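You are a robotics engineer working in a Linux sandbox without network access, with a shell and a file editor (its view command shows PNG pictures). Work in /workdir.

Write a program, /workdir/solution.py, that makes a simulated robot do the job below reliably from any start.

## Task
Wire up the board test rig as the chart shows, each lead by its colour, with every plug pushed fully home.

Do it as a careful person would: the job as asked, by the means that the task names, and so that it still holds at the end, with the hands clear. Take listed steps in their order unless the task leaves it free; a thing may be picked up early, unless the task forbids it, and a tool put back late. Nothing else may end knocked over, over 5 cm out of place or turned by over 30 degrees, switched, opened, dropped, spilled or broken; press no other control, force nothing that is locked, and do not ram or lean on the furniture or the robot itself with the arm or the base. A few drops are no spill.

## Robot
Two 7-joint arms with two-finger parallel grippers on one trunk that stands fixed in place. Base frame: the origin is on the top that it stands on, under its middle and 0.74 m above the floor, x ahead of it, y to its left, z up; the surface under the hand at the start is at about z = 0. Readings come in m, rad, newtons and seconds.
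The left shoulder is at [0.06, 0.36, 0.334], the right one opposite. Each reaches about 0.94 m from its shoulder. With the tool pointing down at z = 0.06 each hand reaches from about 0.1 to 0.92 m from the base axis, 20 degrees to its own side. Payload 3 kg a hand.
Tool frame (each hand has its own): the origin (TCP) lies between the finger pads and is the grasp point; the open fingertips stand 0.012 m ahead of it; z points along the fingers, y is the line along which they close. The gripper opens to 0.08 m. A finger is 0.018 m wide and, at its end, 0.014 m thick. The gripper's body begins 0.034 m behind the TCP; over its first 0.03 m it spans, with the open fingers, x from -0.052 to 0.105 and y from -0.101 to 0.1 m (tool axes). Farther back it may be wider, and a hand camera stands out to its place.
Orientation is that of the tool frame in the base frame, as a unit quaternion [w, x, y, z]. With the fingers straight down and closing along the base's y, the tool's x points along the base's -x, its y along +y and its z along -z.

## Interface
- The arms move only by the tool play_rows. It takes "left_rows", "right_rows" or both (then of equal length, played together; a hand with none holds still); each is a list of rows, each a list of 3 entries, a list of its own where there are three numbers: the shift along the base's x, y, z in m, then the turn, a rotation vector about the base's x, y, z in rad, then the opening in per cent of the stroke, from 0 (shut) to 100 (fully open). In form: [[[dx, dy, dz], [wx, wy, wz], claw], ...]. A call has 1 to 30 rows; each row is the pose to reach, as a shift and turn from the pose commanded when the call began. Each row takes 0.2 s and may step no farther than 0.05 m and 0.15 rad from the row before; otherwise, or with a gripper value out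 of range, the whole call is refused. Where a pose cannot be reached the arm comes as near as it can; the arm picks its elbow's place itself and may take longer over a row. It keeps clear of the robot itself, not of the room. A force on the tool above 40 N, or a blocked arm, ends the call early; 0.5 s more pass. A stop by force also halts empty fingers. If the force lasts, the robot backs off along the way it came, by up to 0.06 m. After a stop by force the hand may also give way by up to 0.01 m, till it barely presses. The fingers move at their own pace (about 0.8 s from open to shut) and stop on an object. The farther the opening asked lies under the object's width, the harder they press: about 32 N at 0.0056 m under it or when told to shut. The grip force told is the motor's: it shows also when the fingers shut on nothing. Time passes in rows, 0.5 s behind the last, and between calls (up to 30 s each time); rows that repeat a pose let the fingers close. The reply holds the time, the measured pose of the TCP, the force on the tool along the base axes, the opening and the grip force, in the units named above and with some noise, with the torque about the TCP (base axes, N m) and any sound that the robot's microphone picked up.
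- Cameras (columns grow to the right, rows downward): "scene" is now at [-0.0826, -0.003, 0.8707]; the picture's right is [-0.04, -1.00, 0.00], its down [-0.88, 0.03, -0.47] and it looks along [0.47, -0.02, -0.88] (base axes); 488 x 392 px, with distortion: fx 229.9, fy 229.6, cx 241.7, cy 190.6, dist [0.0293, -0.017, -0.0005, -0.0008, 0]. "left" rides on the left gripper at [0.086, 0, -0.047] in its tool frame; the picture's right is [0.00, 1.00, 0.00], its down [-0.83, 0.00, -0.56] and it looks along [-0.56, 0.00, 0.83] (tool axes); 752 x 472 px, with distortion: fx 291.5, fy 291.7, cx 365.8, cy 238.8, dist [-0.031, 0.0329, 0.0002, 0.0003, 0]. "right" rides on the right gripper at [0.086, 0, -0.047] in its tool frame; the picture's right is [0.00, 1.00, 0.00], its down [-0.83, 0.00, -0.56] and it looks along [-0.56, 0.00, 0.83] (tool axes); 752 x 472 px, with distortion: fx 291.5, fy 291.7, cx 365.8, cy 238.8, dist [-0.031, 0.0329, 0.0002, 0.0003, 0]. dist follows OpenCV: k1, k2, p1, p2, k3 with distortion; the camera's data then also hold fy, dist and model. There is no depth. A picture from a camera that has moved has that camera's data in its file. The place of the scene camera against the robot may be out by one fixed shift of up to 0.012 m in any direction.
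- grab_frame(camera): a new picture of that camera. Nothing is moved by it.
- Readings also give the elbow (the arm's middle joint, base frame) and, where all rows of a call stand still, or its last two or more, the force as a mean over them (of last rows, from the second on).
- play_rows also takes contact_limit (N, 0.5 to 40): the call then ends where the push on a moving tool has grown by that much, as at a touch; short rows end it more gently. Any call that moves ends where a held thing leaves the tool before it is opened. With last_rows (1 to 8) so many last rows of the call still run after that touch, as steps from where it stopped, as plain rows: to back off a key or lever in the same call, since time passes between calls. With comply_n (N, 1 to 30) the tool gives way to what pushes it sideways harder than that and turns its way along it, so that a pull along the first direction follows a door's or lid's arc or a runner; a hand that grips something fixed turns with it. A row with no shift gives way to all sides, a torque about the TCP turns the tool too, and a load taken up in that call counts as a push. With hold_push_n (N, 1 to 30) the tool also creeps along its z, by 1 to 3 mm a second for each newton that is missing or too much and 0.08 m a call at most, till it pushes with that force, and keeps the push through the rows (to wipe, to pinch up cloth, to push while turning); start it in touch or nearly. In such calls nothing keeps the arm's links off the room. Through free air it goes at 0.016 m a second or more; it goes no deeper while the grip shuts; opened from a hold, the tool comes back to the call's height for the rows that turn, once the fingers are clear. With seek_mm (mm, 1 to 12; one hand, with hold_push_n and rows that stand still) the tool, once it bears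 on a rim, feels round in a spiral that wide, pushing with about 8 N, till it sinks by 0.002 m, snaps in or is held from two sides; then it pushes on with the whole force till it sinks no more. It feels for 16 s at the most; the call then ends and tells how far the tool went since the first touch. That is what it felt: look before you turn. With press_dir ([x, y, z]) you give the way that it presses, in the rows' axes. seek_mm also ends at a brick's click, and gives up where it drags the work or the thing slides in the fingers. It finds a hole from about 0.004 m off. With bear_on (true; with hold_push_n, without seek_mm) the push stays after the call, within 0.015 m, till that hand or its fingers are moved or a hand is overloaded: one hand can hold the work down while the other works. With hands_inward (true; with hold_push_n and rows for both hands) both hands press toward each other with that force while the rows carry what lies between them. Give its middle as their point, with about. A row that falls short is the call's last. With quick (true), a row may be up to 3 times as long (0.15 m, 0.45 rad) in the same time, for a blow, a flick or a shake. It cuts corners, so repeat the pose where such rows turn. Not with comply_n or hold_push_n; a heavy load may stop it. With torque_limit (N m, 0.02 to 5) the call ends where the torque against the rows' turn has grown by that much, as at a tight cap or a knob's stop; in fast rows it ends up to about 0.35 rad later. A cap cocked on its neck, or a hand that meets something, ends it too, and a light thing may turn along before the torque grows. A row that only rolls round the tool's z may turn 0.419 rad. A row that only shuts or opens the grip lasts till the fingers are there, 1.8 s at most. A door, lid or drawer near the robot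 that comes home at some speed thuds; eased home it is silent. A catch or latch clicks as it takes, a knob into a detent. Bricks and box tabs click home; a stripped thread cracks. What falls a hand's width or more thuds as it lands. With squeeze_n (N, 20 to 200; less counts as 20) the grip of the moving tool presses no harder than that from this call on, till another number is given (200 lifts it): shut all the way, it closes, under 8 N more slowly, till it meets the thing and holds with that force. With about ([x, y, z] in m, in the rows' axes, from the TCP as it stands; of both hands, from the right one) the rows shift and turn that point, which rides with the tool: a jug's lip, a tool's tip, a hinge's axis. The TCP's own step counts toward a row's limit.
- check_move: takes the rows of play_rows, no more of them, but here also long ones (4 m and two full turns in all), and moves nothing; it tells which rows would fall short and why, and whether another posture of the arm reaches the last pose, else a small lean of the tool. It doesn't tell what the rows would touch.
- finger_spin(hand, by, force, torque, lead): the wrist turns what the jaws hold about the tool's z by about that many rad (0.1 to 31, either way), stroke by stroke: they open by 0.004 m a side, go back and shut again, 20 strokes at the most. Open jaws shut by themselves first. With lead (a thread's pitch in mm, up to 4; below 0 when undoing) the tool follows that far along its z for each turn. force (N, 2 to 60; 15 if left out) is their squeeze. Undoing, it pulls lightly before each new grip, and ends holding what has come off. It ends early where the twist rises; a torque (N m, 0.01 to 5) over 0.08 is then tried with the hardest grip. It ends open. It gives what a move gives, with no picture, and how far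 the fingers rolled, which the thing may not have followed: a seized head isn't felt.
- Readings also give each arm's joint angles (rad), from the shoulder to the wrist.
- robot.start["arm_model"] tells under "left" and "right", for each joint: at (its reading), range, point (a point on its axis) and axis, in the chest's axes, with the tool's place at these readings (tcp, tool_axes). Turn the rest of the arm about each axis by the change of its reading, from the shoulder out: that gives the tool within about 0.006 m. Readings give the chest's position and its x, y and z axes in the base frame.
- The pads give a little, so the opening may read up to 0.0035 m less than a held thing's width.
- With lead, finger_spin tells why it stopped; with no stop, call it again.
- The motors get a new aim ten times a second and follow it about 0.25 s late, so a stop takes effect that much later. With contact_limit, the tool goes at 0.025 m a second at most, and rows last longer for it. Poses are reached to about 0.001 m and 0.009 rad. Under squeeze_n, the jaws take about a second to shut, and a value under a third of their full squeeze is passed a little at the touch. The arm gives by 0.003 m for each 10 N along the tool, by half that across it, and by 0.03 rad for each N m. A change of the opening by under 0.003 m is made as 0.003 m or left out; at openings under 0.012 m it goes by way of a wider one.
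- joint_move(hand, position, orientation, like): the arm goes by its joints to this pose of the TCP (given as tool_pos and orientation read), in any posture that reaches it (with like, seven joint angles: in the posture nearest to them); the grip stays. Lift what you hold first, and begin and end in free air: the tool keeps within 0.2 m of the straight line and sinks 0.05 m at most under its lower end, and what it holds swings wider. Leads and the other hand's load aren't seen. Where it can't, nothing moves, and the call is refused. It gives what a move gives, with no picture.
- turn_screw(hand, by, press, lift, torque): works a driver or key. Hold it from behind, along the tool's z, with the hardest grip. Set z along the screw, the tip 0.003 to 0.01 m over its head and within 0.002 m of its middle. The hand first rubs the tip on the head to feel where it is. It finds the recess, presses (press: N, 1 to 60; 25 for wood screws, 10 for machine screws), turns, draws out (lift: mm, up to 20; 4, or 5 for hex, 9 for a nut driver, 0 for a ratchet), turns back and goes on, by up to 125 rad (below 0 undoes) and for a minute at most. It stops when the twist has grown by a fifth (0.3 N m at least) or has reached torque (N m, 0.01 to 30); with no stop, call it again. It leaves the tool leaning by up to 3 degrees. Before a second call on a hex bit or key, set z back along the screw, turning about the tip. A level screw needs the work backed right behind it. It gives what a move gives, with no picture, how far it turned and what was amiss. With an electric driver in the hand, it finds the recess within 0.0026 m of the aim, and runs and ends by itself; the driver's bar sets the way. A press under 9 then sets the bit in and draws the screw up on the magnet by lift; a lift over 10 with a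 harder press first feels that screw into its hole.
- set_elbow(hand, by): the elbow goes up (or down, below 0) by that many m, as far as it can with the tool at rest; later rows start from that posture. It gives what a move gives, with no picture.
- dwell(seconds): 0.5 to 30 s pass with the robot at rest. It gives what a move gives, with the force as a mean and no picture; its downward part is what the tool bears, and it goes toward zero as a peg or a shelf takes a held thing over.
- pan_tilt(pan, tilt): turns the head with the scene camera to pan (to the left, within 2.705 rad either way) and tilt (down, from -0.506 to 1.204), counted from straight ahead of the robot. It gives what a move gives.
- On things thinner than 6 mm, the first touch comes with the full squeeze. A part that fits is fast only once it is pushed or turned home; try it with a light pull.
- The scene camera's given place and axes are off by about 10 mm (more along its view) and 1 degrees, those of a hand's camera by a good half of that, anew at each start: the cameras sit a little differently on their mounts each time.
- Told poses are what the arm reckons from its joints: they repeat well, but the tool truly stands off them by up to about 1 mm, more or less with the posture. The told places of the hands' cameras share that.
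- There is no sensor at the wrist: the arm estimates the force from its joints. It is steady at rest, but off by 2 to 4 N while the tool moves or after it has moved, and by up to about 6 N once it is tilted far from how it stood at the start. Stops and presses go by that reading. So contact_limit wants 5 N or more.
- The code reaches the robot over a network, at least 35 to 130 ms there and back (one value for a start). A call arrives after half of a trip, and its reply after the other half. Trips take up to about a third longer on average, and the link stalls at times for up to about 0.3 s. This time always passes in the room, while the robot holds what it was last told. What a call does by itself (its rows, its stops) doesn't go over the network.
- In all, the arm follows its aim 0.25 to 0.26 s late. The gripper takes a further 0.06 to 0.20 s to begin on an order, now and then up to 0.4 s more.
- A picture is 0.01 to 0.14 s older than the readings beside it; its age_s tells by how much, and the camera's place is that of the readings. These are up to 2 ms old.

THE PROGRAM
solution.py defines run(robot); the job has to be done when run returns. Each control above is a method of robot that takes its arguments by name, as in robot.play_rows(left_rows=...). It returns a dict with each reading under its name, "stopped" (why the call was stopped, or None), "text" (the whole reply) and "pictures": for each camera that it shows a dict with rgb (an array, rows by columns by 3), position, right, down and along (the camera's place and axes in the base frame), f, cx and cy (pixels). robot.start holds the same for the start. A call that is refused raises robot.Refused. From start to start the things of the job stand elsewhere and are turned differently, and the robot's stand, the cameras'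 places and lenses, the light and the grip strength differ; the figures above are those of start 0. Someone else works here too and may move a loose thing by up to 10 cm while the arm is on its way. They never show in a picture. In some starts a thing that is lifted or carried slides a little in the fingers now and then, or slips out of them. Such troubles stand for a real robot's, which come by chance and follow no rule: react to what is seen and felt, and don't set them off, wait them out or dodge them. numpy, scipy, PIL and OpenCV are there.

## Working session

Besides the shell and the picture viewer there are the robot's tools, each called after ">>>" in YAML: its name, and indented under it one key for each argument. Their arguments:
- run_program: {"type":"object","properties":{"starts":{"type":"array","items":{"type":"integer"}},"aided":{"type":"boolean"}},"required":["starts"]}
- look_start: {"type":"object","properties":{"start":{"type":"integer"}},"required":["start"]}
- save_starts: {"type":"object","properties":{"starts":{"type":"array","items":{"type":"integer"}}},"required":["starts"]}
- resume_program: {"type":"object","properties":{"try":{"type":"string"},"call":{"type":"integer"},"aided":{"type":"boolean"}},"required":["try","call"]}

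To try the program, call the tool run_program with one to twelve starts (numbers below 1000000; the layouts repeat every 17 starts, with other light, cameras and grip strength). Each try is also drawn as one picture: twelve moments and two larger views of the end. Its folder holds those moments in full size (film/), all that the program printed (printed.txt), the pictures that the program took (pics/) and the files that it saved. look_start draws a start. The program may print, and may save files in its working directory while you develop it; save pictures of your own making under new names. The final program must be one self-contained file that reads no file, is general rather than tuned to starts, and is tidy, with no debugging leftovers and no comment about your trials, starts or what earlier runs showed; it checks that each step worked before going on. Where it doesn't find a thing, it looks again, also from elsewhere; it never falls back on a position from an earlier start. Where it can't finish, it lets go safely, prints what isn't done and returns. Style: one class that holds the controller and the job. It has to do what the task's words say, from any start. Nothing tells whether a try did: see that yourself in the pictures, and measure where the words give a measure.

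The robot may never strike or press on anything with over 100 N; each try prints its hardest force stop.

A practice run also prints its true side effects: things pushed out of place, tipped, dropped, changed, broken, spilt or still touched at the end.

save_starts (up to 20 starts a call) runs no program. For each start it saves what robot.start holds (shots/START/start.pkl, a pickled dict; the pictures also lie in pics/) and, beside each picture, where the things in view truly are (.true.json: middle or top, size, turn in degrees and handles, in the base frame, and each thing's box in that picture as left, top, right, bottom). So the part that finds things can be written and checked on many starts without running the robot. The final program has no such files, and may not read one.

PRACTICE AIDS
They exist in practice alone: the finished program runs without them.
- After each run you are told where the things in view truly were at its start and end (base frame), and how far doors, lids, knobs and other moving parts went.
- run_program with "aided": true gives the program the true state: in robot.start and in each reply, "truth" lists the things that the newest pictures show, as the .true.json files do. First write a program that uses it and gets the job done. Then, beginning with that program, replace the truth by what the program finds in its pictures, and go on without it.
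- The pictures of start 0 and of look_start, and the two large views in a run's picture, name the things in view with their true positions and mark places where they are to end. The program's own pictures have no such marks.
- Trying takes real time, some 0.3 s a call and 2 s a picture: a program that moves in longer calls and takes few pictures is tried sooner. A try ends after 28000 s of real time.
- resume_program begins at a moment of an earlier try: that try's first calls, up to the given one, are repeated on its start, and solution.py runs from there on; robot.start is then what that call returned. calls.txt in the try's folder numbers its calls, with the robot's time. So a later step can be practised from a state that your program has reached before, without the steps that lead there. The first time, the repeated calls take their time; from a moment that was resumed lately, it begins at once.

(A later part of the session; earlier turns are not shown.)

```bash
cd /workdir; cat src/g_plan.py
```

```text
# ---------------------------------------------------------------- choosing grasps

HAND_POINTS = np.vstack([
    box_points((-0.022, 0.022), (-0.101, 0.101), (-0.034, -0.034), 0.011),
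    box_points((-0.028, 0.028), (-0.103, 0.103), (-0.075, -0.055), 0.03),
    box_points((-0.052, -0.029), (-0.018, 0.018), (-0.045, -0.045), 0.004),
    box_points((-0.052, -0.052), (-0.018, 0.018), (-0.082, -0.045), 0.012),
    box_points((0.094, 0.094), (-0.022, 0.022), (-0.049, -0.049), 0.011),
    box_points((0.109, 0.109), (-0.022, 0.022), (-0.068, -0.068), 0.011)])


def clearance(tool, opening, rig, plugged):
    """How far the hand stays from the instruments and the plugs in them, at a pose and straight above it."""
    outer = opening / 2 + FINGER_THICKNESS
    fingers = box_points((-0.009, 0.009), (-outer, outer), (-0.034, 0.012), 0.015)
    x, y, z = within(rig, place(tool, np.vstack([HAND_POINTS, fingers]))).T[..., None]
    blocks = [(0.0, *instrument) for instrument in INSTRUMENTS]
    blocks += [(0.042, SOCKETS[name] - 0.008, SOCKETS[name] + 0.008, SOCKET_HEIGHT + 0.006) for name in plugged]
    depth, right, left, top = np.array(blocks).T
    gaps = np.maximum([-depth - x, np.maximum(right - y, y - left), z - top], 0)
    return np.linalg.norm(gaps, axis=0).min()


def grasp_pose(plug, grasp):
    """The tool's pose for a grasp on a lying plug or its cable."""
    point = place(plug, grasp.point)
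    point[2] = grasp.height + 0.012 * np.cos(grasp.tilt) + 0.009 * np.sin(grasp.tilt)
    return point, fingers_down(yaw_of(plug[1]) + grasp.yaw, grasp.tilt)


def under_fingers(points, tool, opening, margin=0.0):
    """The area of a bench map's points that lies under or between the open fingers."""
    frame = tool[0], heading(yaw_of(-tool[1]))
    return area_within(points, frame, (-0.011 - 2 * margin, 0.014 + margin), opening / 2 + FINGER_THICKNESS + margin)


def make_grasp(plug, point, yaw, skew, tilt, width):
    """A grasp at a point and yaw in the plug's frame. On the body, the fingertips stay above lying cables."""
    on_body = point[0] > -BODY_LENGTH and np.linalg.norm(point) < BODY_LENGTH
    grasp = SimpleNamespace(point=point, yaw=yaw + skew, tilt=tilt, on_body=on_body, height=0.0012 if on_body else 0.0003,
                            behind=0.007, ahead=plug.pose[1][:, 0],
                            opening=(width + 0.018 * abs(np.sin(skew))) / np.cos(skew) + 0.009)
    tool = grasp_pose(plug.pose, grasp)
    grasp.bodies = under_fingers(plug.bodies, tool, grasp.opening)
    grasp.lying = under_fingers(plug.lying, tool, grasp.opening, 0.001)
    grasp.hanging = under_fingers(plug.hanging, tool, grasp.opening, 0.003)
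    if on_body and grasp.lying > 12:
        grasp.height = 0.0042
    grasp.tool = grasp_pose(plug.pose, grasp)
    return grasp


def can_take(arm, rig, plugged, grasp):
    """Whether the wrist can turn that far, which is farther inward than outward, and the hand has room."""
    return (-1.6 < inward(arm) * yaw_of(-grasp.tool[1]) < 2.9
            and clearance(grasp.tool, grasp.opening, rig, plugged) > 0.0045)


def misses_near(tool, missed):
    return sum(np.linalg.norm(tool[0][:2] - point[:2]) < 0.008 for point in missed)


def hold_on(tool, plug, grasp):
    """The pose in the tool of a plug that lay flat and that the fingers have centred and squared."""
    rotation = heading(yaw_of(-tool[1]))
    front = np.r_[tool[0][:2], plug.shape.half_height] - rotation @ grasp.point
    return compose(invert(tool), (front, rotation))


def plugging_grasp(arm, rig, plugged, missed, plug, name):
    """The cost of the best grasp with which this arm can take a plug and push it into a socket, and that grasp."""
    options, point, socket = [], np.array([-GRIP_BACK, 0, 0]), (socket_point(rig, name), rig[1])
    for share, tilt in itertools.product(np.arange(0, 0.81, 0.2), np.arange(0.25, 0.56, 0.025)):
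        skew = -np.clip(yaw_of(plug.pose[1]), -share, share)
        grasp = make_grasp(plug, point, 0.0, skew, tilt, 2 * plug.shape.half_width)
        home = compose(socket, invert(hold_on(grasp.tool, plug, grasp)))
        if (grasp.bodies < 10 and misses_near(grasp.tool, missed) < 2 and can_take(arm, rig, plugged, grasp)
                and clearance(home, 2 * plug.shape.half_width + 0.009, rig, []) > 0.002):
            cost = 3 * tilt + 3 * skew ** 2 + share / 10 + (grasp.lying > 12) + min(grasp.hanging / 50, 4)
            options.append((cost, grasp, home))
    options = sorted(options, key=lambda option: option[0])[:25]
    costs = [cost + max(least_strain(arm, pose) for pose in (grasp.tool, shifted(grasp.tool, [0, 0, 0.11]), home))
             for cost, grasp, home in options]
    return (min(costs), options[np.argmin(costs)][1]) if options and min(costs) < 10 else (np.inf, None)


def socket_grasp(rig, plug, socket):
    """The most upright grasp on a plug in a socket that leaves the hand room to push it home."""
    grasp = SimpleNamespace(point=np.array([-GRIP_BACK, 0, 0]), yaw=0.0, on_body=True, behind=0.007,
                            height=SOCKET_HEIGHT - plug.shape.half_height + 0.0012,
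                            opening=2 * plug.shape.half_width + 0.009)
    for grasp.tilt in np.arange(0.25, 0.56, 0.025):
        if clearance(grasp_pose(socket, grasp), grasp.opening, rig, []) > 0.002:
            break
    grasp.tool = grasp_pose((plug.pose[0], socket[1]), grasp)
    return grasp


def fetching_grasp(arm, rig, plugged, missed, plug):
    """The cost of the best grasp anywhere on a plug or its cable, to bring it to a better place, and that grasp."""
    options = []
    for index, frame in enumerate(plug.cable[:20]):
        point, rotation = compose(invert(plug.pose), frame)
        width = 2 * plug.shape.half_width if index < 2 else 0.007
        for skew, tilt in itertools.product(np.arange(-0.9, 0.91, 0.3), (0.0, 0.2, 0.4)):
            grasp = make_grasp(plug, point, yaw_of(rotation), skew, tilt, width)
            grasp.behind, grasp.ahead = 0.01 * index, frame[1][:, 0]
            if can_take(arm, rig, plugged, grasp):
                options.append((grasp.bodies / 4 + grasp.lying / (150 if grasp.on_body else 25) + grasp.hanging / 50
                                + 4 * np.sin(skew) ** 2 + tilt + 3 * misses_near(grasp.tool, missed)
                                + (0 if grasp.on_body else 0.5 + 0.2 * index), grasp))
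    options = sorted(options, key=lambda option: option[0])[:50]
    costs = [cost + max(least_strain(arm, shifted(grasp.tool, [0, 0, up])) for up in (0, 0.11)) for cost, grasp in options]
    return (min(costs), options[np.argmin(costs)][1]) if options and min(costs) < 60 else (np.inf, None)


def sweep_start(rig, plugged, plug, tool):
    """How far aside the shut fingers come down, clear of the hanging cables, to push them out of the way."""
    options = [(np.inf, np.zeros(3))]
    for distance, angle in itertools.product(np.arange(0, 0.046, 0.0075), np.arange(16) * np.pi / 8):
        shift = distance * rig[1] @ heading(angle)[:, 0]
        start = shifted(tool, shift + [0, 0, 0.01])
        if clearance(start, 0.0, rig, plugged) > 0.004:
            taut = max(distance * np.cos(angle), 0)
            options.append((under_fingers(plug.hanging, start, 0.0, 0.003) / 25 + 25 * distance + 80 * taut, shift))
    return min(options, key=lambda option: option[0])[1]


# ---------------------------------------------------------------- choosing places and the order

def clear_spots(rig, bench, colour, wanted, other_end):
    """Places for a plug to lie in front of the rig, with their costs, the best first.

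    A good place is clear of the other leads, near the rig's y = wanted, and on that side of the
    lead's other end, which is at y = other_end.
    """
    others = [lead for name, lead in bench.leads.items() if name != colour]
    unseen = bench.grid[~bench.seen][::9]
    points = within(rig, np.vstack([lead.raised for lead in others] + [unseen]))
    weights = np.concatenate([np.full(len(lead.raised), 1.5 + 2 * lead.hangs) + lead.wide for lead in others]
                             + [np.full(len(unseen), 2.0)])
    options = []
    for depth, width in itertools.product(np.arange(0.08, 0.161, 0.01), np.arange(0.05, 0.25, 0.007)):
        y = other_end + width * np.sign(wanted - other_end)
        covered = weights @ np.exp(-((points[:, 0] + depth) / 0.03) ** 2 - ((points[:, 1] - y) / 0.028) ** 2) / 200
        too_wide = max(width - min(abs(wanted - other_end) + 0.03, 0.17), 0)
        cost = covered + 4 * abs(y - wanted) + 8 * abs(depth - 0.1) + 30 * too_wide
        options.append((cost, place(rig, [-depth, y, 0])))
    return sorted(options, key=lambda option: option[0])


def landing_path(arm, rig, spot, grasp):
    """Tool poses that lower the far plug of a hanging lead onto a spot and lead the held plug round in a U.

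    The held plug always points the way it goes, so that the lead comes to lie without a twist.
    """
    side, top = inward(arm), HANG_HEIGHT - grasp.behind
    return [(place((spot, rig[1]), [-back, side * aside, max(top - drop, 0.13)]),
             rig[1] @ heading(0, -lean) @ fingers_down(side * yaw, grasp.tilt))
            for back, aside, drop, yaw, lean in ((0.02, 0.02, 0.0, 2.7, 0.1), (0.02, 0.02, 0.06, 2.7, 0.2),
                                                 (0.07, 0.025, 0.15, 2.7, 0.35), (0.11, 0.035, 0.25, 2.5, 0.4),
                                                 (0.09, 0.07, 0.32, 1.3, 0.35))]


def landing_spot(arm, rig, bench, colour, goals, grasp):
    """The cost of the best place for a lead's far plug while the held one goes to y = goals[0], and that place."""
    options = [(cost + max(least_strain(arm, pose) for pose in landing_path(arm, rig, spot, grasp)), spot)
               for cost, spot in clear_spots(rig, bench, colour, goals[1], goals[0])[:90:3]]
    return min(options, key=lambda option: option[0])


def laying_pose(arm, rig, spots, grasp):
    """The tool's pose that lays a held plug on the best of some spots, pointing at the rig."""
    options = [(cost, (spot + [-grasp.behind, 0, min(grasp.tool[0][2], 0.017)], fingers_down(0, grasp.tilt)))
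               for cost, spot in spots[:120:2]]
    return min(options, key=lambda option: option[0] + least_strain(arm, option[1]))[1]


def pair_up(rig, plugs, names):
    """Pairs of a plug and a socket's name, the best first: a lead's two ends are not to cross."""
    def across(plug, name):
        return SOCKETS[name] - within(rig, plug.middle)[1]

    pairs = list(itertools.product(plugs, names))
    if len(plugs) == len(names) == 2:
        right, left = zip(sorted(plugs, key=lambda plug: plug.middle[1]), sorted(names, key=SOCKETS.get))
        pairs = [pair for pair, outward in ((right, -1), (left, 1)) if outward * across(*pair) > -0.02] or [right, left]
    return sorted(pairs, key=lambda pair: abs(across(*pair)))


def lead_ends(names, filled):
    """Where along the rig a lead's ends belong: each at its socket if that is filled, else beside the other."""
    return tuple(SOCKETS[name] if name in filled else SOCKETS[other] + 0.055 * np.sign(SOCKETS[name] - SOCKETS[other])
                 for name, other in itertools.permutations(names))


@functools.cache
def covering(ends, x, y):
    """How badly a lead that hangs between two places along the rig covers a plug at x, y of the rig's frame."""
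    middle, half = np.mean(ends), np.ptp(ends) / 2
    leg = np.array([[0, half], [-0.07, half], [-0.18, 0.022], [-0.2, 0]])
    distances = [min(segment_distance(np.array([x, side * (y - middle)]), *part) for part in zip(leg, leg[1:]))
                 for side in (1, -1)]
    return (np.exp(-(np.array(distances) / 0.028) ** 2).sum() * np.interp(-x, (0.04, 0.08, 0.16), (2.0, 1.0, 0.7))
            * np.interp(half, (0.03, 0.06), (3.5, 1.0)))


def next_sockets(rig, wiring, loose, plugged, colours):
    """The lead to go on with and the sockets to fill now, in the order in which cables cover loose plugs least.

    One free plug is enough to take a lead. Where that helps, a lead's second plug waits for other leads.
    """
    lying = {colour: [(*within(rig, plug.middle)[:2], plug.crowding) for plug in loose[colour]] for colour in colours}

    @functools.cache
    def best(filled):
        ends = {colour: lead_ends(names, filled) for colour, names in wiring.items() if not filled.isdisjoint(names)}
        options = []
        for colour in colours:
            free, plugs = tuple(name for name in wiring[colour] if name not in filled), lying[colour]
            if not free:
                continue
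            if len(free) == 1 and colour not in plugged.values():
                plugs = [(-0.1, ends[colour][wiring[colour].index(free[0])], {})]
            others = [other for other in wiring if other != colour]
            costs = [sum(covering(ends[other], x, y) for other in others if other in ends) ** 1.5
                     * (3 if PLUGS[colour] is USB else 1)
                     + sum(crowding.get(other, 0) for other in others if other not in ends) for x, y, crowding in plugs]
            cost = min(costs, default=0) + 0.5 * max(costs, default=0)
            options.append((cost + best(filled.union(free))[0], colour, free))
            if len(free) == 2 and plugs and PLUGS[colour] is not USB:
                farther = max(free, key=lambda name: abs(SOCKETS[name] - plugs[0][1]))
                cost += 0.5 + 0.3 * sum(covering(lead_ends(free, [farther]), x, y)
                                        for other in colours if other in others and other not in ends for x, y, _ in lying[other])
                options.append((cost + best(filled | {farther})[0], colour, (farther,)))
        return min(options, default=(0.0, None, ()))

    return best(frozenset(plugged))[1:]
```

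```bash
cd /workdir; sed -n 1,330p src/h_job.py
```

```text
# ---------------------------------------------------------------- the controller and the job

class RigWirer:
    """One hand works at a time while the other waits aside. A step that fails raises RuntimeError."""

    def __init__(self, robot):
        self.robot = robot
        self.state = robot.start
        self.hand = None
        self.arms, self.nominal, self.opening, self.mount_error, self.rigs = {}, {}, {}, {}, {}
        for hand in HANDS:
            self.arms[hand] = arm_model(robot.start["arm_model"][hand], np.array(robot.start["chest position"]))
            self.nominal[hand] = compose(invert(self.pose(hand)), told_pose(robot.start["pictures"][hand]))
            self.opening[hand] = robot.start[hand + "_finger_gap"]
            self.mount_error[hand] = np.zeros(6)
        self.wiring = {}
        self.plugged = {}
        self.loose = {colour: [] for colour in PLUGS}
        self.crossed = set()
        self.missed = []
        self.held = None
        self.heard = {"snap": 0, "pop": 0}

    # ------------------------------------------------------------ readings and motion

    @property
    def arm(self):
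        return self.arms[self.hand]

    @property
    def rig(self):
        return self.rigs[self.hand]

    @property
    def gap(self):
        return self.state[self.hand + "_finger_gap"]

    @property
    def force(self):
        return np.array(self.state.get(self.hand + "_mean force", self.state[self.hand + "_force"]))

    @property
    def angles(self):
        return np.array(self.state[self.hand + "_joint angles"])

    def pose(self, hand=None):
        hand = hand or self.hand
        rotation = Rotation.from_quat(np.roll(self.state[hand + "_orientation"], -1))
        return np.array(self.state[hand + "_tool_pos"]), rotation.as_matrix()

    def call(self, control, **arguments):
        """Calls one of the robot's controls, and listens for plugs that snap in or pop out."""
        reply = control(**arguments)
        for sound in self.heard:
            self.heard[sound] += str(reply.get("heard")).count(sound)
        return reply

    def picture(self, camera):
        return self.call(self.robot.grab_frame, camera=camera)["pictures"][camera]

    def look(self):
        return make_view(self.picture(self.hand), self.nominal[self.hand], self.mount_error[self.hand])

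    def play(self, shift=(0, 0, 0), swing=(0, 0, 0), step=0.02, hold=0, **limits):
        """Shifts and turns the tool evenly. With limits, tells whether one of them stopped the motion."""
        count = int(np.clip(np.ceil(max(np.linalg.norm(shift) / step, np.linalg.norm(swing) / 0.1)), 1, 30 - hold))
        claw = float(np.clip(100 * self.opening[self.hand] / STROKE, 0, 100))
        rows = [[[float(v) * k / count for v in shift], [float(v) * k / count for v in swing], claw]
                for k in [*range(1, count + 1), *[count] * hold]]
        self.state = self.call(self.robot.play_rows, **{self.hand + "_rows": rows}, **limits)
        if self.state["stopped"] and not limits:
            raise RuntimeError(self.state["stopped"])
        return bool(self.state["stopped"])

    def move(self, goal, **options):
        """A short straight move. With limits, tells whether one of them stopped it."""
        position, rotation = self.pose()
        stopped = self.play(goal[0] - position, turn_between(rotation, goal[1]), **options)
        if not stopped and np.linalg.norm(self.pose()[0] - goal[0]) > 0.008:
            raise RuntimeError("the arm fell short of its goal")
        return stopped

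    def set_fingers(self, opening):
        if abs(opening - self.opening[self.hand]) > 0.001:
            self.opening[self.hand] = opening
            self.play(hold=2)

    def travel(self, *goals, tolerance=0.015, onward=None):
        """A long move near the straight lines through some poses, in postures that keep the elbow in and up.

        With a lead in the hand it is slow, and ends as soon as the cable pulls.
        """
        path = plan_path(self.arm, self.angles, [self.pose(), *goals], onward, tolerance)
        if path is None:
            raise RuntimeError("the way is out of the arm's reach")
        for (position, rotation), like in path:
            if self.held:
                here = self.pose()
                if self.play(position - here[0], turn_between(here[1], rotation), step=0.01, contact_limit=10):
                    raise RuntimeError("the lead is caught or has left the fingers")
                actual, planned = strain(self.arm, np.array([self.angles, like]))
                if actual < planned + 6 and np.linalg.norm(self.pose()[0] - position) < 0.005:
                    continue
            quaternion = np.roll(Rotation.from_matrix(rotation).as_quat(), 1)
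            try:
                self.state = self.call(self.robot.joint_move, hand=self.hand, position=position.tolist(),
                                       orientation=quaternion.tolist(), like=like.tolist())
            except self.robot.Refused:
                self.move((position, rotation))
            if self.state["stopped"]:
                raise RuntimeError(self.state["stopped"])

    def rise(self, height=CLEAR_HEIGHT):
        """Takes the hand straight up, and frees the open fingers of a cable that holds them back."""
        for attempt in range(5):
            up = height - self.pose()[0][2]
            if up < 0.01 or not self.play([0, 0, up], step=0.006, contact_limit=10) or self.held:
                return
            self.shed_cable(1 + attempt // 2)
        raise RuntimeError("a cable holds the hand back")

    def shed_cable(self, reach):
        """A cable hangs on the ledge of a pad: the fingers open wide and give way to the side it pulls to."""
        position, rotation = self.pose()
        side = rotation[:, 1] * np.sign(self.force @ rotation[:, 1])
        self.play([0, 0, np.clip(0.075 - position[2], -0.02 * reach, 0)])
        self.opening[self.hand] = 0.07
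        self.play(0.04 * reach * side, step=0.008, contact_limit=10)

    def park(self):
        self.rise()
        self.travel((PARK * [1, -inward(self.arm), 1], fingers_down(0, 0.7)), tolerance=0.05)

    def use(self, hand):
        if hand != self.hand:
            self.park()
            self.hand = hand
            self.travel((np.array([0.42, -0.2 * inward(self.arms[hand]), 0.35]), fingers_down()), tolerance=0.05)

    # ------------------------------------------------------------ finding the rig

    def find_rig(self):
        """Parks the hands, spots the rig with the head and measures it with each hand's camera."""
        for self.hand in HANDS:
            self.set_fingers(0.0)
            self.park()
        pan, tilt = self.state["head pan, tilt"]
        for turn_by, lift_by in ((0, 0), (0, 0.15), (0.3, 0.1), (-0.3, 0.1)):
            if turn_by or lift_by:
                self.state = self.call(self.robot.pan_tilt, pan=pan + turn_by, tilt=tilt - lift_by)
            guess = spot_rig(make_view(self.picture("scene")))
            if guess:
                break
        else:
            raise RuntimeError("the rig was not found")
        for hand in HANDS:
            self.use(hand)
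            guess = self.measure_rig(guess)
            for aside in (0.0, -0.2 * inward(self.arms[hand])):
                self.look_down(place(guess, [-0.19, aside, 0]), 0.24)
                self.crossed |= crossings(self.loose)

    def measure_rig(self, guess):
        """Pictures of the sockets from several sides give the rig's pose and how the camera sits."""
        side = 1 if self.hand == "left" else -1
        for extra in (0.0, 0.03, -0.03):
            pictures, rig = [], None
            for back, aside, height, yaw, tilt in ((0.10, 0.10, 0.15, 0.0, 0.5), (0.09, 0.02, 0.10, 0.3, 0.4),
                                                   (0.09, 0.14, 0.10, -0.3, 0.4), (0.07, 0.06, 0.07, 0.0, 0.2)):
                self.travel((place(rig or guess, [-back, side * aside + extra, height]),
                             fingers_down(side * yaw, tilt)), tolerance=0.025)
                pictures.append(self.picture(self.hand))
                rig = rig or match_sockets(make_view(pictures[-1]), guess)
                if rig is None:
                    break
            self.rise()
            result = rig and adjust(pictures, self.nominal[self.hand], rig)
            if result:
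                self.rigs[self.hand], self.mount_error[self.hand] = result
                return self.rig
        raise RuntimeError("the sockets were not found")

    # ------------------------------------------------------------ finding the plugs

    def free_sockets(self, colour):
        return [name for name in self.wiring[colour] if name not in self.plugged]

    def look_down(self, point, height=0.15, nearest=-0.09):
        """Maps the bench from above a point and notes the loose plugs that show."""
        if point[1] * inward(self.arm) > 0.2 and len(self.rigs) == 2:
            self.use("left" if point[1] > 0 else "right")
        x, y, _ = within(self.rig, point)
        self.rise()
        self.travel((place(self.rig, [min(x, nearest) + 0.065, y, height]), self.rig[1] @ fingers_down(0, -0.35)))
        bench = bench_map(self.look(), self.rig, self.plugged)
        bench.leads, bench.plugs = map_leads(bench, self.rig, self.plugged), {}
        for colour in self.wiring:
            count = len(self.free_sockets(colour))
            found = bench.plugs[colour] = find_plugs(bench, self.rig, colour)[:count] if count else []
            for plug in found:
                survey_plug(plug, bench.leads)
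            unseen = [old for old in self.loose[colour] if (height > 0.2 or not on_map(bench, old.middle))
                      and all(np.linalg.norm(old.middle - plug.middle) > 0.03 for plug in found)]
            self.loose[colour] = (found + unseen)[:count]
        return bench

    def locate(self, colour):
        """A bench map from right above a lead's loose plugs; searches the bench if they are not where last seen."""
        search = [(-0.17, y, 0.24) for y in (0.25, -0.25)] + [(-0.1, y, 0.15) for y in np.arange(-0.3, 0.41, 0.14)]
        search += [(-0.26, y, 0.24) for y in (0.35, 0.12, -0.12, -0.35)]
        for looks in range(22):
            if self.loose[colour]:
                points = [plug.middle for plug in self.loose[colour]]
                point = np.mean(points, 0) if np.ptp(points, axis=0).max() < 0.09 else points[0]
                del self.loose[colour][0]
                bench = self.look_down(point)
                if any(np.linalg.norm(plug.middle - point) < 0.06 or looks > 2 for plug in bench.plugs[colour]):
                    return bench
            elif search:
                x, y, height = search.pop(0)
                self.look_down(place(self.rig, [x, y, 0]), height)
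        raise LookupError("no loose plug was found")

    # ------------------------------------------------------------ handling a plug

    def check_hold(self, shape):
        if not 2 * shape.half_width - 0.0028 < self.gap < shape.widest:
            raise RuntimeError("the plug is not between the fingers")

    def take(self, plug, grasp, bench):
        """Shuts the fingers on a plug or its cable, after a second look from close by.

        Among hanging cables the fingers come down shut and push them aside, so that none gets between them.
        """
        tool = grasp.tool
        self.missed.append(tool[0])
        self.travel((np.r_[tool[0][:2], CLEAR_HEIGHT], tool[1]), onward=tool)
        self.opening[self.hand] = 0.0 if grasp.hanging > 4 else grasp.opening
        self.move(shifted(tool, [0, 0, 0.046]), hold=1)
        if grasp.on_body:
            pose, fits = fit_plug(self.look(), grey_near(bench, plug.middle), plug.colour, plug.pose,
                                  [0.002, 0.003, 0.001, 0.05, 0.03, 0.06], 10.0)
            if fits.sum() > 20 and fits.mean() > 0.4:
                tool = grasp_pose(pose, grasp)
            elif grasp.hanging + grasp.lying == 0:
                raise RuntimeError("the plug is no longer where it was seen")
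        above = shifted(tool, [0, 0, 0.0145 - grasp.height])
        if self.opening[self.hand] == 0:
            start = shifted(above, sweep_start(self.rig, self.plugged, plug, tool))
            self.move(shifted(start, [0, 0, 0.032]), hold=1)
            self.move(start, step=0.005, contact_limit=8)
            self.move(above, step=0.005, contact_limit=8)
            self.set_fingers(grasp.opening)
        else:
            self.move(shifted(above, [0, 0, 0.006]))
        self.move(tool, step=0.003, contact_limit=7)
        short = self.pose()[0] - tool[0]
        if np.linalg.norm(short) > 0.0055 or grasp.height + short[2] > plug.shape.half_height + 0.0005:
            raise RuntimeError("something lies under the hand")
        self.set_fingers(0.0)
        if grasp.on_body:
            self.check_hold(plug.shape)
        elif not EMPTY_GAP < self.gap < 0.008:
            raise RuntimeError("the cable is not between the fingers")
        self.missed.pop()

    def draw_back(self, grasp):
        """Brings the held plug far enough from the rig to pass up between the plugs that are in."""
        room = within(self.rig, self.pose()[0])[0] + min(0.08 + grasp.behind, 0.14)
        if room > 0.002:
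            self.play(-room * self.rig[1][:, 0] + [0, 0, 0.002], step=0.005, contact_limit=25)

    def lift(self, plug, grasp):
        """Draws a plug out from under the cables that cross it and lifts it."""
        x, y, _ = within(plug.pose, plug.hanging).T
        crossing = x[(np.abs(y) < 0.008) & (x > -0.02 - 2 * grasp.behind) & (x < plug.shape.pin + 0.003)]
        if len(crossing) > 10:
            self.play(-min(plug.shape.pin + 0.006 - np.median(crossing), 0.045) * grasp.ahead + [0, 0, 0.003],
                      step=0.005, contact_limit=8)
        self.draw_back(grasp)
        self.rise(CARRY_HEIGHT)

    def lay_out(self, step):
        """Lifts a whole lead till it hangs free of all others, and lands its far plug on a clear spot."""
        colour = step.plug.colour
        y = inward(self.arm) * np.clip(inward(self.arm) * self.pose()[0][1], -0.3, 0.1)
        apex = np.array([self.rig[0][0] - 0.12, y, HANG_HEIGHT - step.grasp.behind]), fingers_down(0, -0.2)
        path = landing_path(self.arm, self.rig, step.landing, step.grasp)
        self.travel(apex, onward=path[0], tolerance=0.025)
        self.crossed = {pair for pair in self.crossed if colour not in pair}
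        self.travel(*path, onward=(step.landing + [0.02, 0, CARRY_HEIGHT], fingers_down(0, step.grasp.tilt)))
        self.loose[colour] = [step.plug, SimpleNamespace(middle=step.landing, crowding=step.plug.crowding)]

    def lay_down(self, step):
        """Lays the held plug on a clear place, trailing it so that it lies straight."""
        plug, grasp = step.plug, step.grasp
        other_end = step.goals[1] if step.landing is None else within(self.rig, step.landing)[1]
        spots = clear_spots(self.rig, step.overview, plug.colour, step.goals[0], other_end)
        pose = laying_pose(self.arm, self.rig, spots, grasp)
        trail = np.array([0 if grasp.on_body else min(grasp.behind, 0.04), 0, 0])
        self.travel((np.r_[(pose[0] + trail)[:2], CARRY_HEIGHT], pose[1]), onward=pose)
        self.move(shifted(pose, trail + [0, 0, 0.04]))
        self.move(pose, step=0.005, contact_limit=7)
        plug.middle = pose[0] + [grasp.behind, 0, 0]
        self.release()

    def release(self):
        self.held = None
        self.set_fingers(max(self.gap + 0.009, 0.015))
        self.rise(FREE_HEIGHT)

    def let_go(self):
        """After a step that failed: lays down whatever is held and takes the hand up out of the way."""
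        if self.held and self.gap > EMPTY_GAP:
            try:
                self.draw_back(self.held.grasp)
                self.rise(CARRY_HEIGHT)
                self.lay_down(self.held)
            except RuntimeError as trouble:
                print(f"The plug is put down on the spot: {trouble}")
        if self.opening[self.hand] == 0 and self.gap > EMPTY_GAP:
            self.play([0, 0, min(0.018 - self.pose()[0][2], 0)], step=0.005, contact_limit=8)
            self.release()
        self.held = None
        self.rise(FREE_HEIGHT)

    def carry_out(self, step):
        """Takes a plug and, if the grasp is fit for that, plugs it in; else lays it down in a better place."""
        plug, grasp = step.plug, step.grasp
```

```bash
cd /workdir; sed -n 331,800p src/h_job.py
```

```text
        self.take(plug, grasp, step.bench)
        self.held, hold = step, hold_on(self.pose(), plug, grasp)
        self.lift(plug, grasp)
        if step.landing is not None:
            self.lay_out(step)
        if not step.plugging:
            return self.lay_down(step)
        self.check_hold(plug.shape)
        socket, step.at_socket = self.aim(plug, step.name, hold), True
        self.push_home(plug.shape, socket, hold, self.enter(plug.shape, socket, hold))
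        self.leave_socket(plug, step.name)

    def leave_socket(self, plug, name):
        self.plugged[name], self.held = plug.colour, None
        self.loose[plug.colour] = [other for other in self.loose[plug.colour] if other is not plug]
        self.set_fingers(2 * plug.shape.half_width + 0.009)
        self.play(self.rig[1] @ [-0.012, 0, 0.03], step=0.012)
        self.rise(FREE_HEIGHT)

    def aim(self, plug, name, hold):
        """Carries the plug to its socket and looks past it; gives the socket's pose as the camera sees it."""
        socket = socket_point(self.rig, name), self.rig[1]
        side = np.sign(within(socket, self.pose()[0])[1]) or 1.0

        def tool_at(back, aside, up):
            return compose(socket, compose((np.array([-plug.shape.pin - back, aside, up]), np.eye(3)), invert(hold)))

        self.travel(tool_at(0.035, 0.018 * side, 0.045), onward=tool_at(-plug.shape.pin, 0, 0))
        for aside in (0.018, -0.018, 0.0):
            self.move(tool_at(0.012, aside * side, 0.028), hold=1)
            self.check_hold(plug.shape)
            offset = socket_offset(self.look(), self.rig, name, self.plugged)
            if offset is not None:
                return shifted(socket, offset)
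        return socket

    def depth(self, shape, socket, hold):
        return within(socket, place(self.pose(), hold[0]))[0] + shape.pin

    def enter(self, shape, socket, hold):
        """Feeds the pin into the socket gently; feels for the hole, also higher and lower, if it meets the rim."""
        axis, self.heard["snap"] = socket[1][:, 0], 0
        start = compose(shifted(socket, -(shape.pin + 0.005) * axis), invert(hold))
        self.move(shifted(start, [0, 0, 0.024] - 0.004 * axis))
        self.move(shifted(start, -0.002 * axis), step=0.008)
        for up in (0.0, 0.005, -0.005):
            self.move(shifted(start, [0, 0, up]), hold=2)
            self.check_hold(shape)
            rest = self.force
            self.play(0.0105 * axis, step=0.0012, hold=2, contact_limit=12)
            if self.depth(shape, socket, hold) < 0.0025:
                self.play(-0.003 * axis, hold=1)
                self.play(hold=3, hold_push_n=12, seek_mm=4, press_dir=axis.tolist())
            if self.depth(shape, socket, hold) > 0.0025:
                return rest
            self.play(-0.005 * axis)
        raise RuntimeError("the pin does not enter the socket")

    def push_home(self, shape, socket, hold, rest):
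        """Pushes till the plug snaps home, giving way to side forces. One that jams is worked up and down."""
        axis = socket[1][:, 0]
        for lift in (0, 8, -8, 14, -14):
            for _ in range(7):
                load, depth = self.force - rest, self.depth(shape, socket, hold)
                push = -load @ axis
                if self.heard["snap"]:
                    return
                self.check_hold(shape)
                if push > 32 or depth > shape.pin + 0.004:
                    break
                ahead = np.clip(shape.pin - depth + 0.001, 0.0015, (36 - push) * GIVE)
                self.play(ahead * axis + (load + push * axis - [0, 0, lift]) * GIVE, step=0.0012, hold=2, contact_limit=40)
            self.play((self.force - rest) * GIVE, step=0.004, hold=2, contact_limit=40)
            if depth > shape.pin + 0.004:
                break
        if not self.heard["snap"]:
            raise RuntimeError("the plug does not snap home")

    # ------------------------------------------------------------ choosing the next step

    def hooked(self, colour):
        """Whether a loose lead may be hooked into one that goes far from it. The keyed lead is kept lying flat."""
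        middles = {lead: np.mean([SOCKETS[name] for name in names]) for lead, names in self.wiring.items()}
        return len(self.free_sockets(colour)) == 2 and PLUGS[colour] is not USB and any(
            frozenset((colour, other)) in self.crossed and abs(middles[other] - middles[colour]) > 0.15
            for other in middles)

    def next_step(self, colour, wanted):
        """Looks at a lead and chooses which hand takes which of its plugs, how, and for which wanted socket.

        With no socket wanted, the plug is only laid beside the other one. A lead that may be hooked into
        another is laid out anew. The held plug then goes to the socket on the hand's inward side, because
        the wrist turns far enough only that way.
        """
        free = self.free_sockets(colour)
        goals = dict(zip(self.wiring[colour], lead_ends(self.wiring[colour], [*wanted, *self.plugged])))
        overview = self.look_down(place(self.rig, [-0.16, np.mean(list(goals.values())), 0]), 0.24)
        bench, hooked = self.locate(colour), self.hooked(colour)
        plugs = bench.plugs[colour]
        for plugging in (True, False) if wanted else (False,):
            steps = []
            for hand in HANDS:
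                arm, rig = self.arms[hand], self.rigs[hand]
                names = [max(free, key=lambda name: inward(arm) * SOCKETS[name])]
                pairs = itertools.product(plugs, names) if hooked else pair_up(rig, plugs, free)
                for rank, (plug, name) in enumerate(pairs):
                    scene = arm, rig, self.plugged, self.missed, plug
                    cost, grasp = plugging_grasp(*scene, name) if plugging else fetching_grasp(*scene)
                    if grasp is None or plugging and name not in wanted:
                        continue
                    ends = [goals[end] for end in sorted(goals, key=name.__ne__)]
                    extra, landing = 1.5 * rank + 6 * hooked, None
                    if hooked and grasp.behind < 0.065:
                        extra, landing = landing_spot(arm, rig, overview, colour, ends, grasp)
                    steps.append(SimpleNamespace(
                        cost=cost + extra - 2 * plug.clarity + (hand != self.hand), hand=hand, plug=plug, grasp=grasp,
                        name=name, goals=ends, plugging=plugging, landing=landing, bench=bench, overview=overview,
                        at_socket=False))
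            if any(step.cost < np.inf for step in steps):
                return min(steps, key=lambda step: step.cost)
        raise LookupError("a plug lies where no hand can take it")

    # ------------------------------------------------------------ checking the sockets

    def plug_in(self, colour, name):
        """Looks at a socket from above; gives the plug of this colour that sticks in it, or None."""
        for aside in (0.0, 0.03, -0.03):
            bench = self.look_down(place(self.rig, [0, SOCKETS[name] + aside, 0]), 0.15, nearest=-0.03)
            plug = plug_at_socket(bench, (socket_point(self.rig, name), self.rig[1]), colour)
            if plug and (plug.out < OUT_LIMIT or aside):
                return plug
        return None

    def reseat(self, colour, name):
        """Pushes a plug home that sticks in its socket only in part, if there is one."""
        plug = self.plug_in(colour, name)
        if plug is None:
            return
        socket = socket_point(self.rig, name), self.rig[1]
        grasp = socket_grasp(self.rig, plug, socket)
        self.travel((np.r_[grasp.tool[0][:2], CLEAR_HEIGHT], grasp.tool[1]), onward=grasp.tool)
        self.opening[self.hand] = grasp.opening
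        self.move(shifted(grasp.tool, [0, 0, 0.03]), hold=2)
        if self.move(grasp.tool, step=0.003, contact_limit=7):
            raise RuntimeError("something lies under the hand")
        self.set_fingers(0.0)
        self.check_hold(plug.shape)
        self.held = SimpleNamespace(plug=plug, grasp=grasp, landing=None, overview=plug.bench,
                                    goals=[SOCKETS[end] for end in sorted(self.wiring[colour], key=name.__ne__)])
        self.heard["snap"] = 0
        self.push_home(plug.shape, socket, compose(invert(self.pose()), plug.pose), self.force)
        self.leave_socket(plug, name)

    def inspect(self):
        """Looks at every plug that was put in, and sees to those that are missing or stand out.

        For each pop that was heard, the plug that stands out farthest counts among these.
        """
        out = {}
        for name in sorted(self.plugged, key=lambda name: inward(self.arm) * SOCKETS[name]):
            plug = self.plug_in(self.plugged[name], name)
            out[name] = plug.out if plug else np.inf
        faulty = [name for rank, name in enumerate(sorted(out, key=out.get, reverse=True))
                  if out[name] > OUT_LIMIT or rank < self.heard["pop"]]
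        for name in faulty:
            self.attempt(self.reseat, self.plugged.pop(name), name)
        self.heard["pop"] = 0
        if faulty:
            raise RuntimeError(f"the plug was not home in {', '.join(faulty)}")

    # ------------------------------------------------------------ the job

    def attempt(self, action, *arguments):
        """Does something and tells whether it worked; if not, says why and frees the hand."""
        try:
            action(*arguments)
            return True
        except (RuntimeError, self.robot.Refused) as trouble:
            print(f"Trouble: {trouble}")
        for _ in range(2):
            with contextlib.suppress(RuntimeError, self.robot.Refused):
                self.let_go()
                break
        return False

    def advance(self, colour, wanted):
        step = self.next_step(colour, wanted)
        if not wanted and abs(within(self.rig, step.plug.middle)[1] - step.goals[0]) < 0.03:
            return
        self.use(step.hand)
        if not self.attempt(self.carry_out, step) and step.at_socket and step.name not in self.plugged:
            self.reseat(colour, step.name)

    def connect(self, colour, names):
        """Plugs a lead into the named sockets, and lays a plug that is left over beside the other one."""
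        attempts, self.missed = 0, []
        while wanted := [name for name in names if name not in self.plugged]:
            if attempts == 6:
                raise LookupError("its plug cannot be brought home")
            count = len(self.plugged)
            self.attempt(self.advance, colour, wanted)
            attempts = 0 if len(self.plugged) > count else attempts + 1
        if self.free_sockets(colour):
            self.attempt(self.advance, colour, [])

    def wire_up(self):
        """Connects lead after lead, till all have had their turn or a plug is heard to pop out."""
        waiting = set()
        while not self.heard["pop"]:
            colours = [colour for colour in self.wiring if self.free_sockets(colour) and colour not in waiting]
            if not colours:
                return
            colour, names = next_sockets(self.rig, self.wiring, self.loose, self.plugged, colours)
            try:
                self.connect(colour, names)
            except LookupError as trouble:
                print(f"The {colour} lead has to wait: {trouble}")
                waiting.add(colour)

    def run(self):
        self.wiring = CHART
        if any(self.attempt(self.find_rig) for _ in range(3)):
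            for _ in range(5):
                self.wire_up()
                if self.attempt(self.inspect) and not any(map(self.free_sockets, self.wiring)):
                    break
        self.attempt(self.park)
        for colour in self.wiring:
            for name in self.free_sockets(colour):
                print(f"Not done: the {colour} lead is not in the socket {name}.")


def run(robot):
    RigWirer(robot).run()
```

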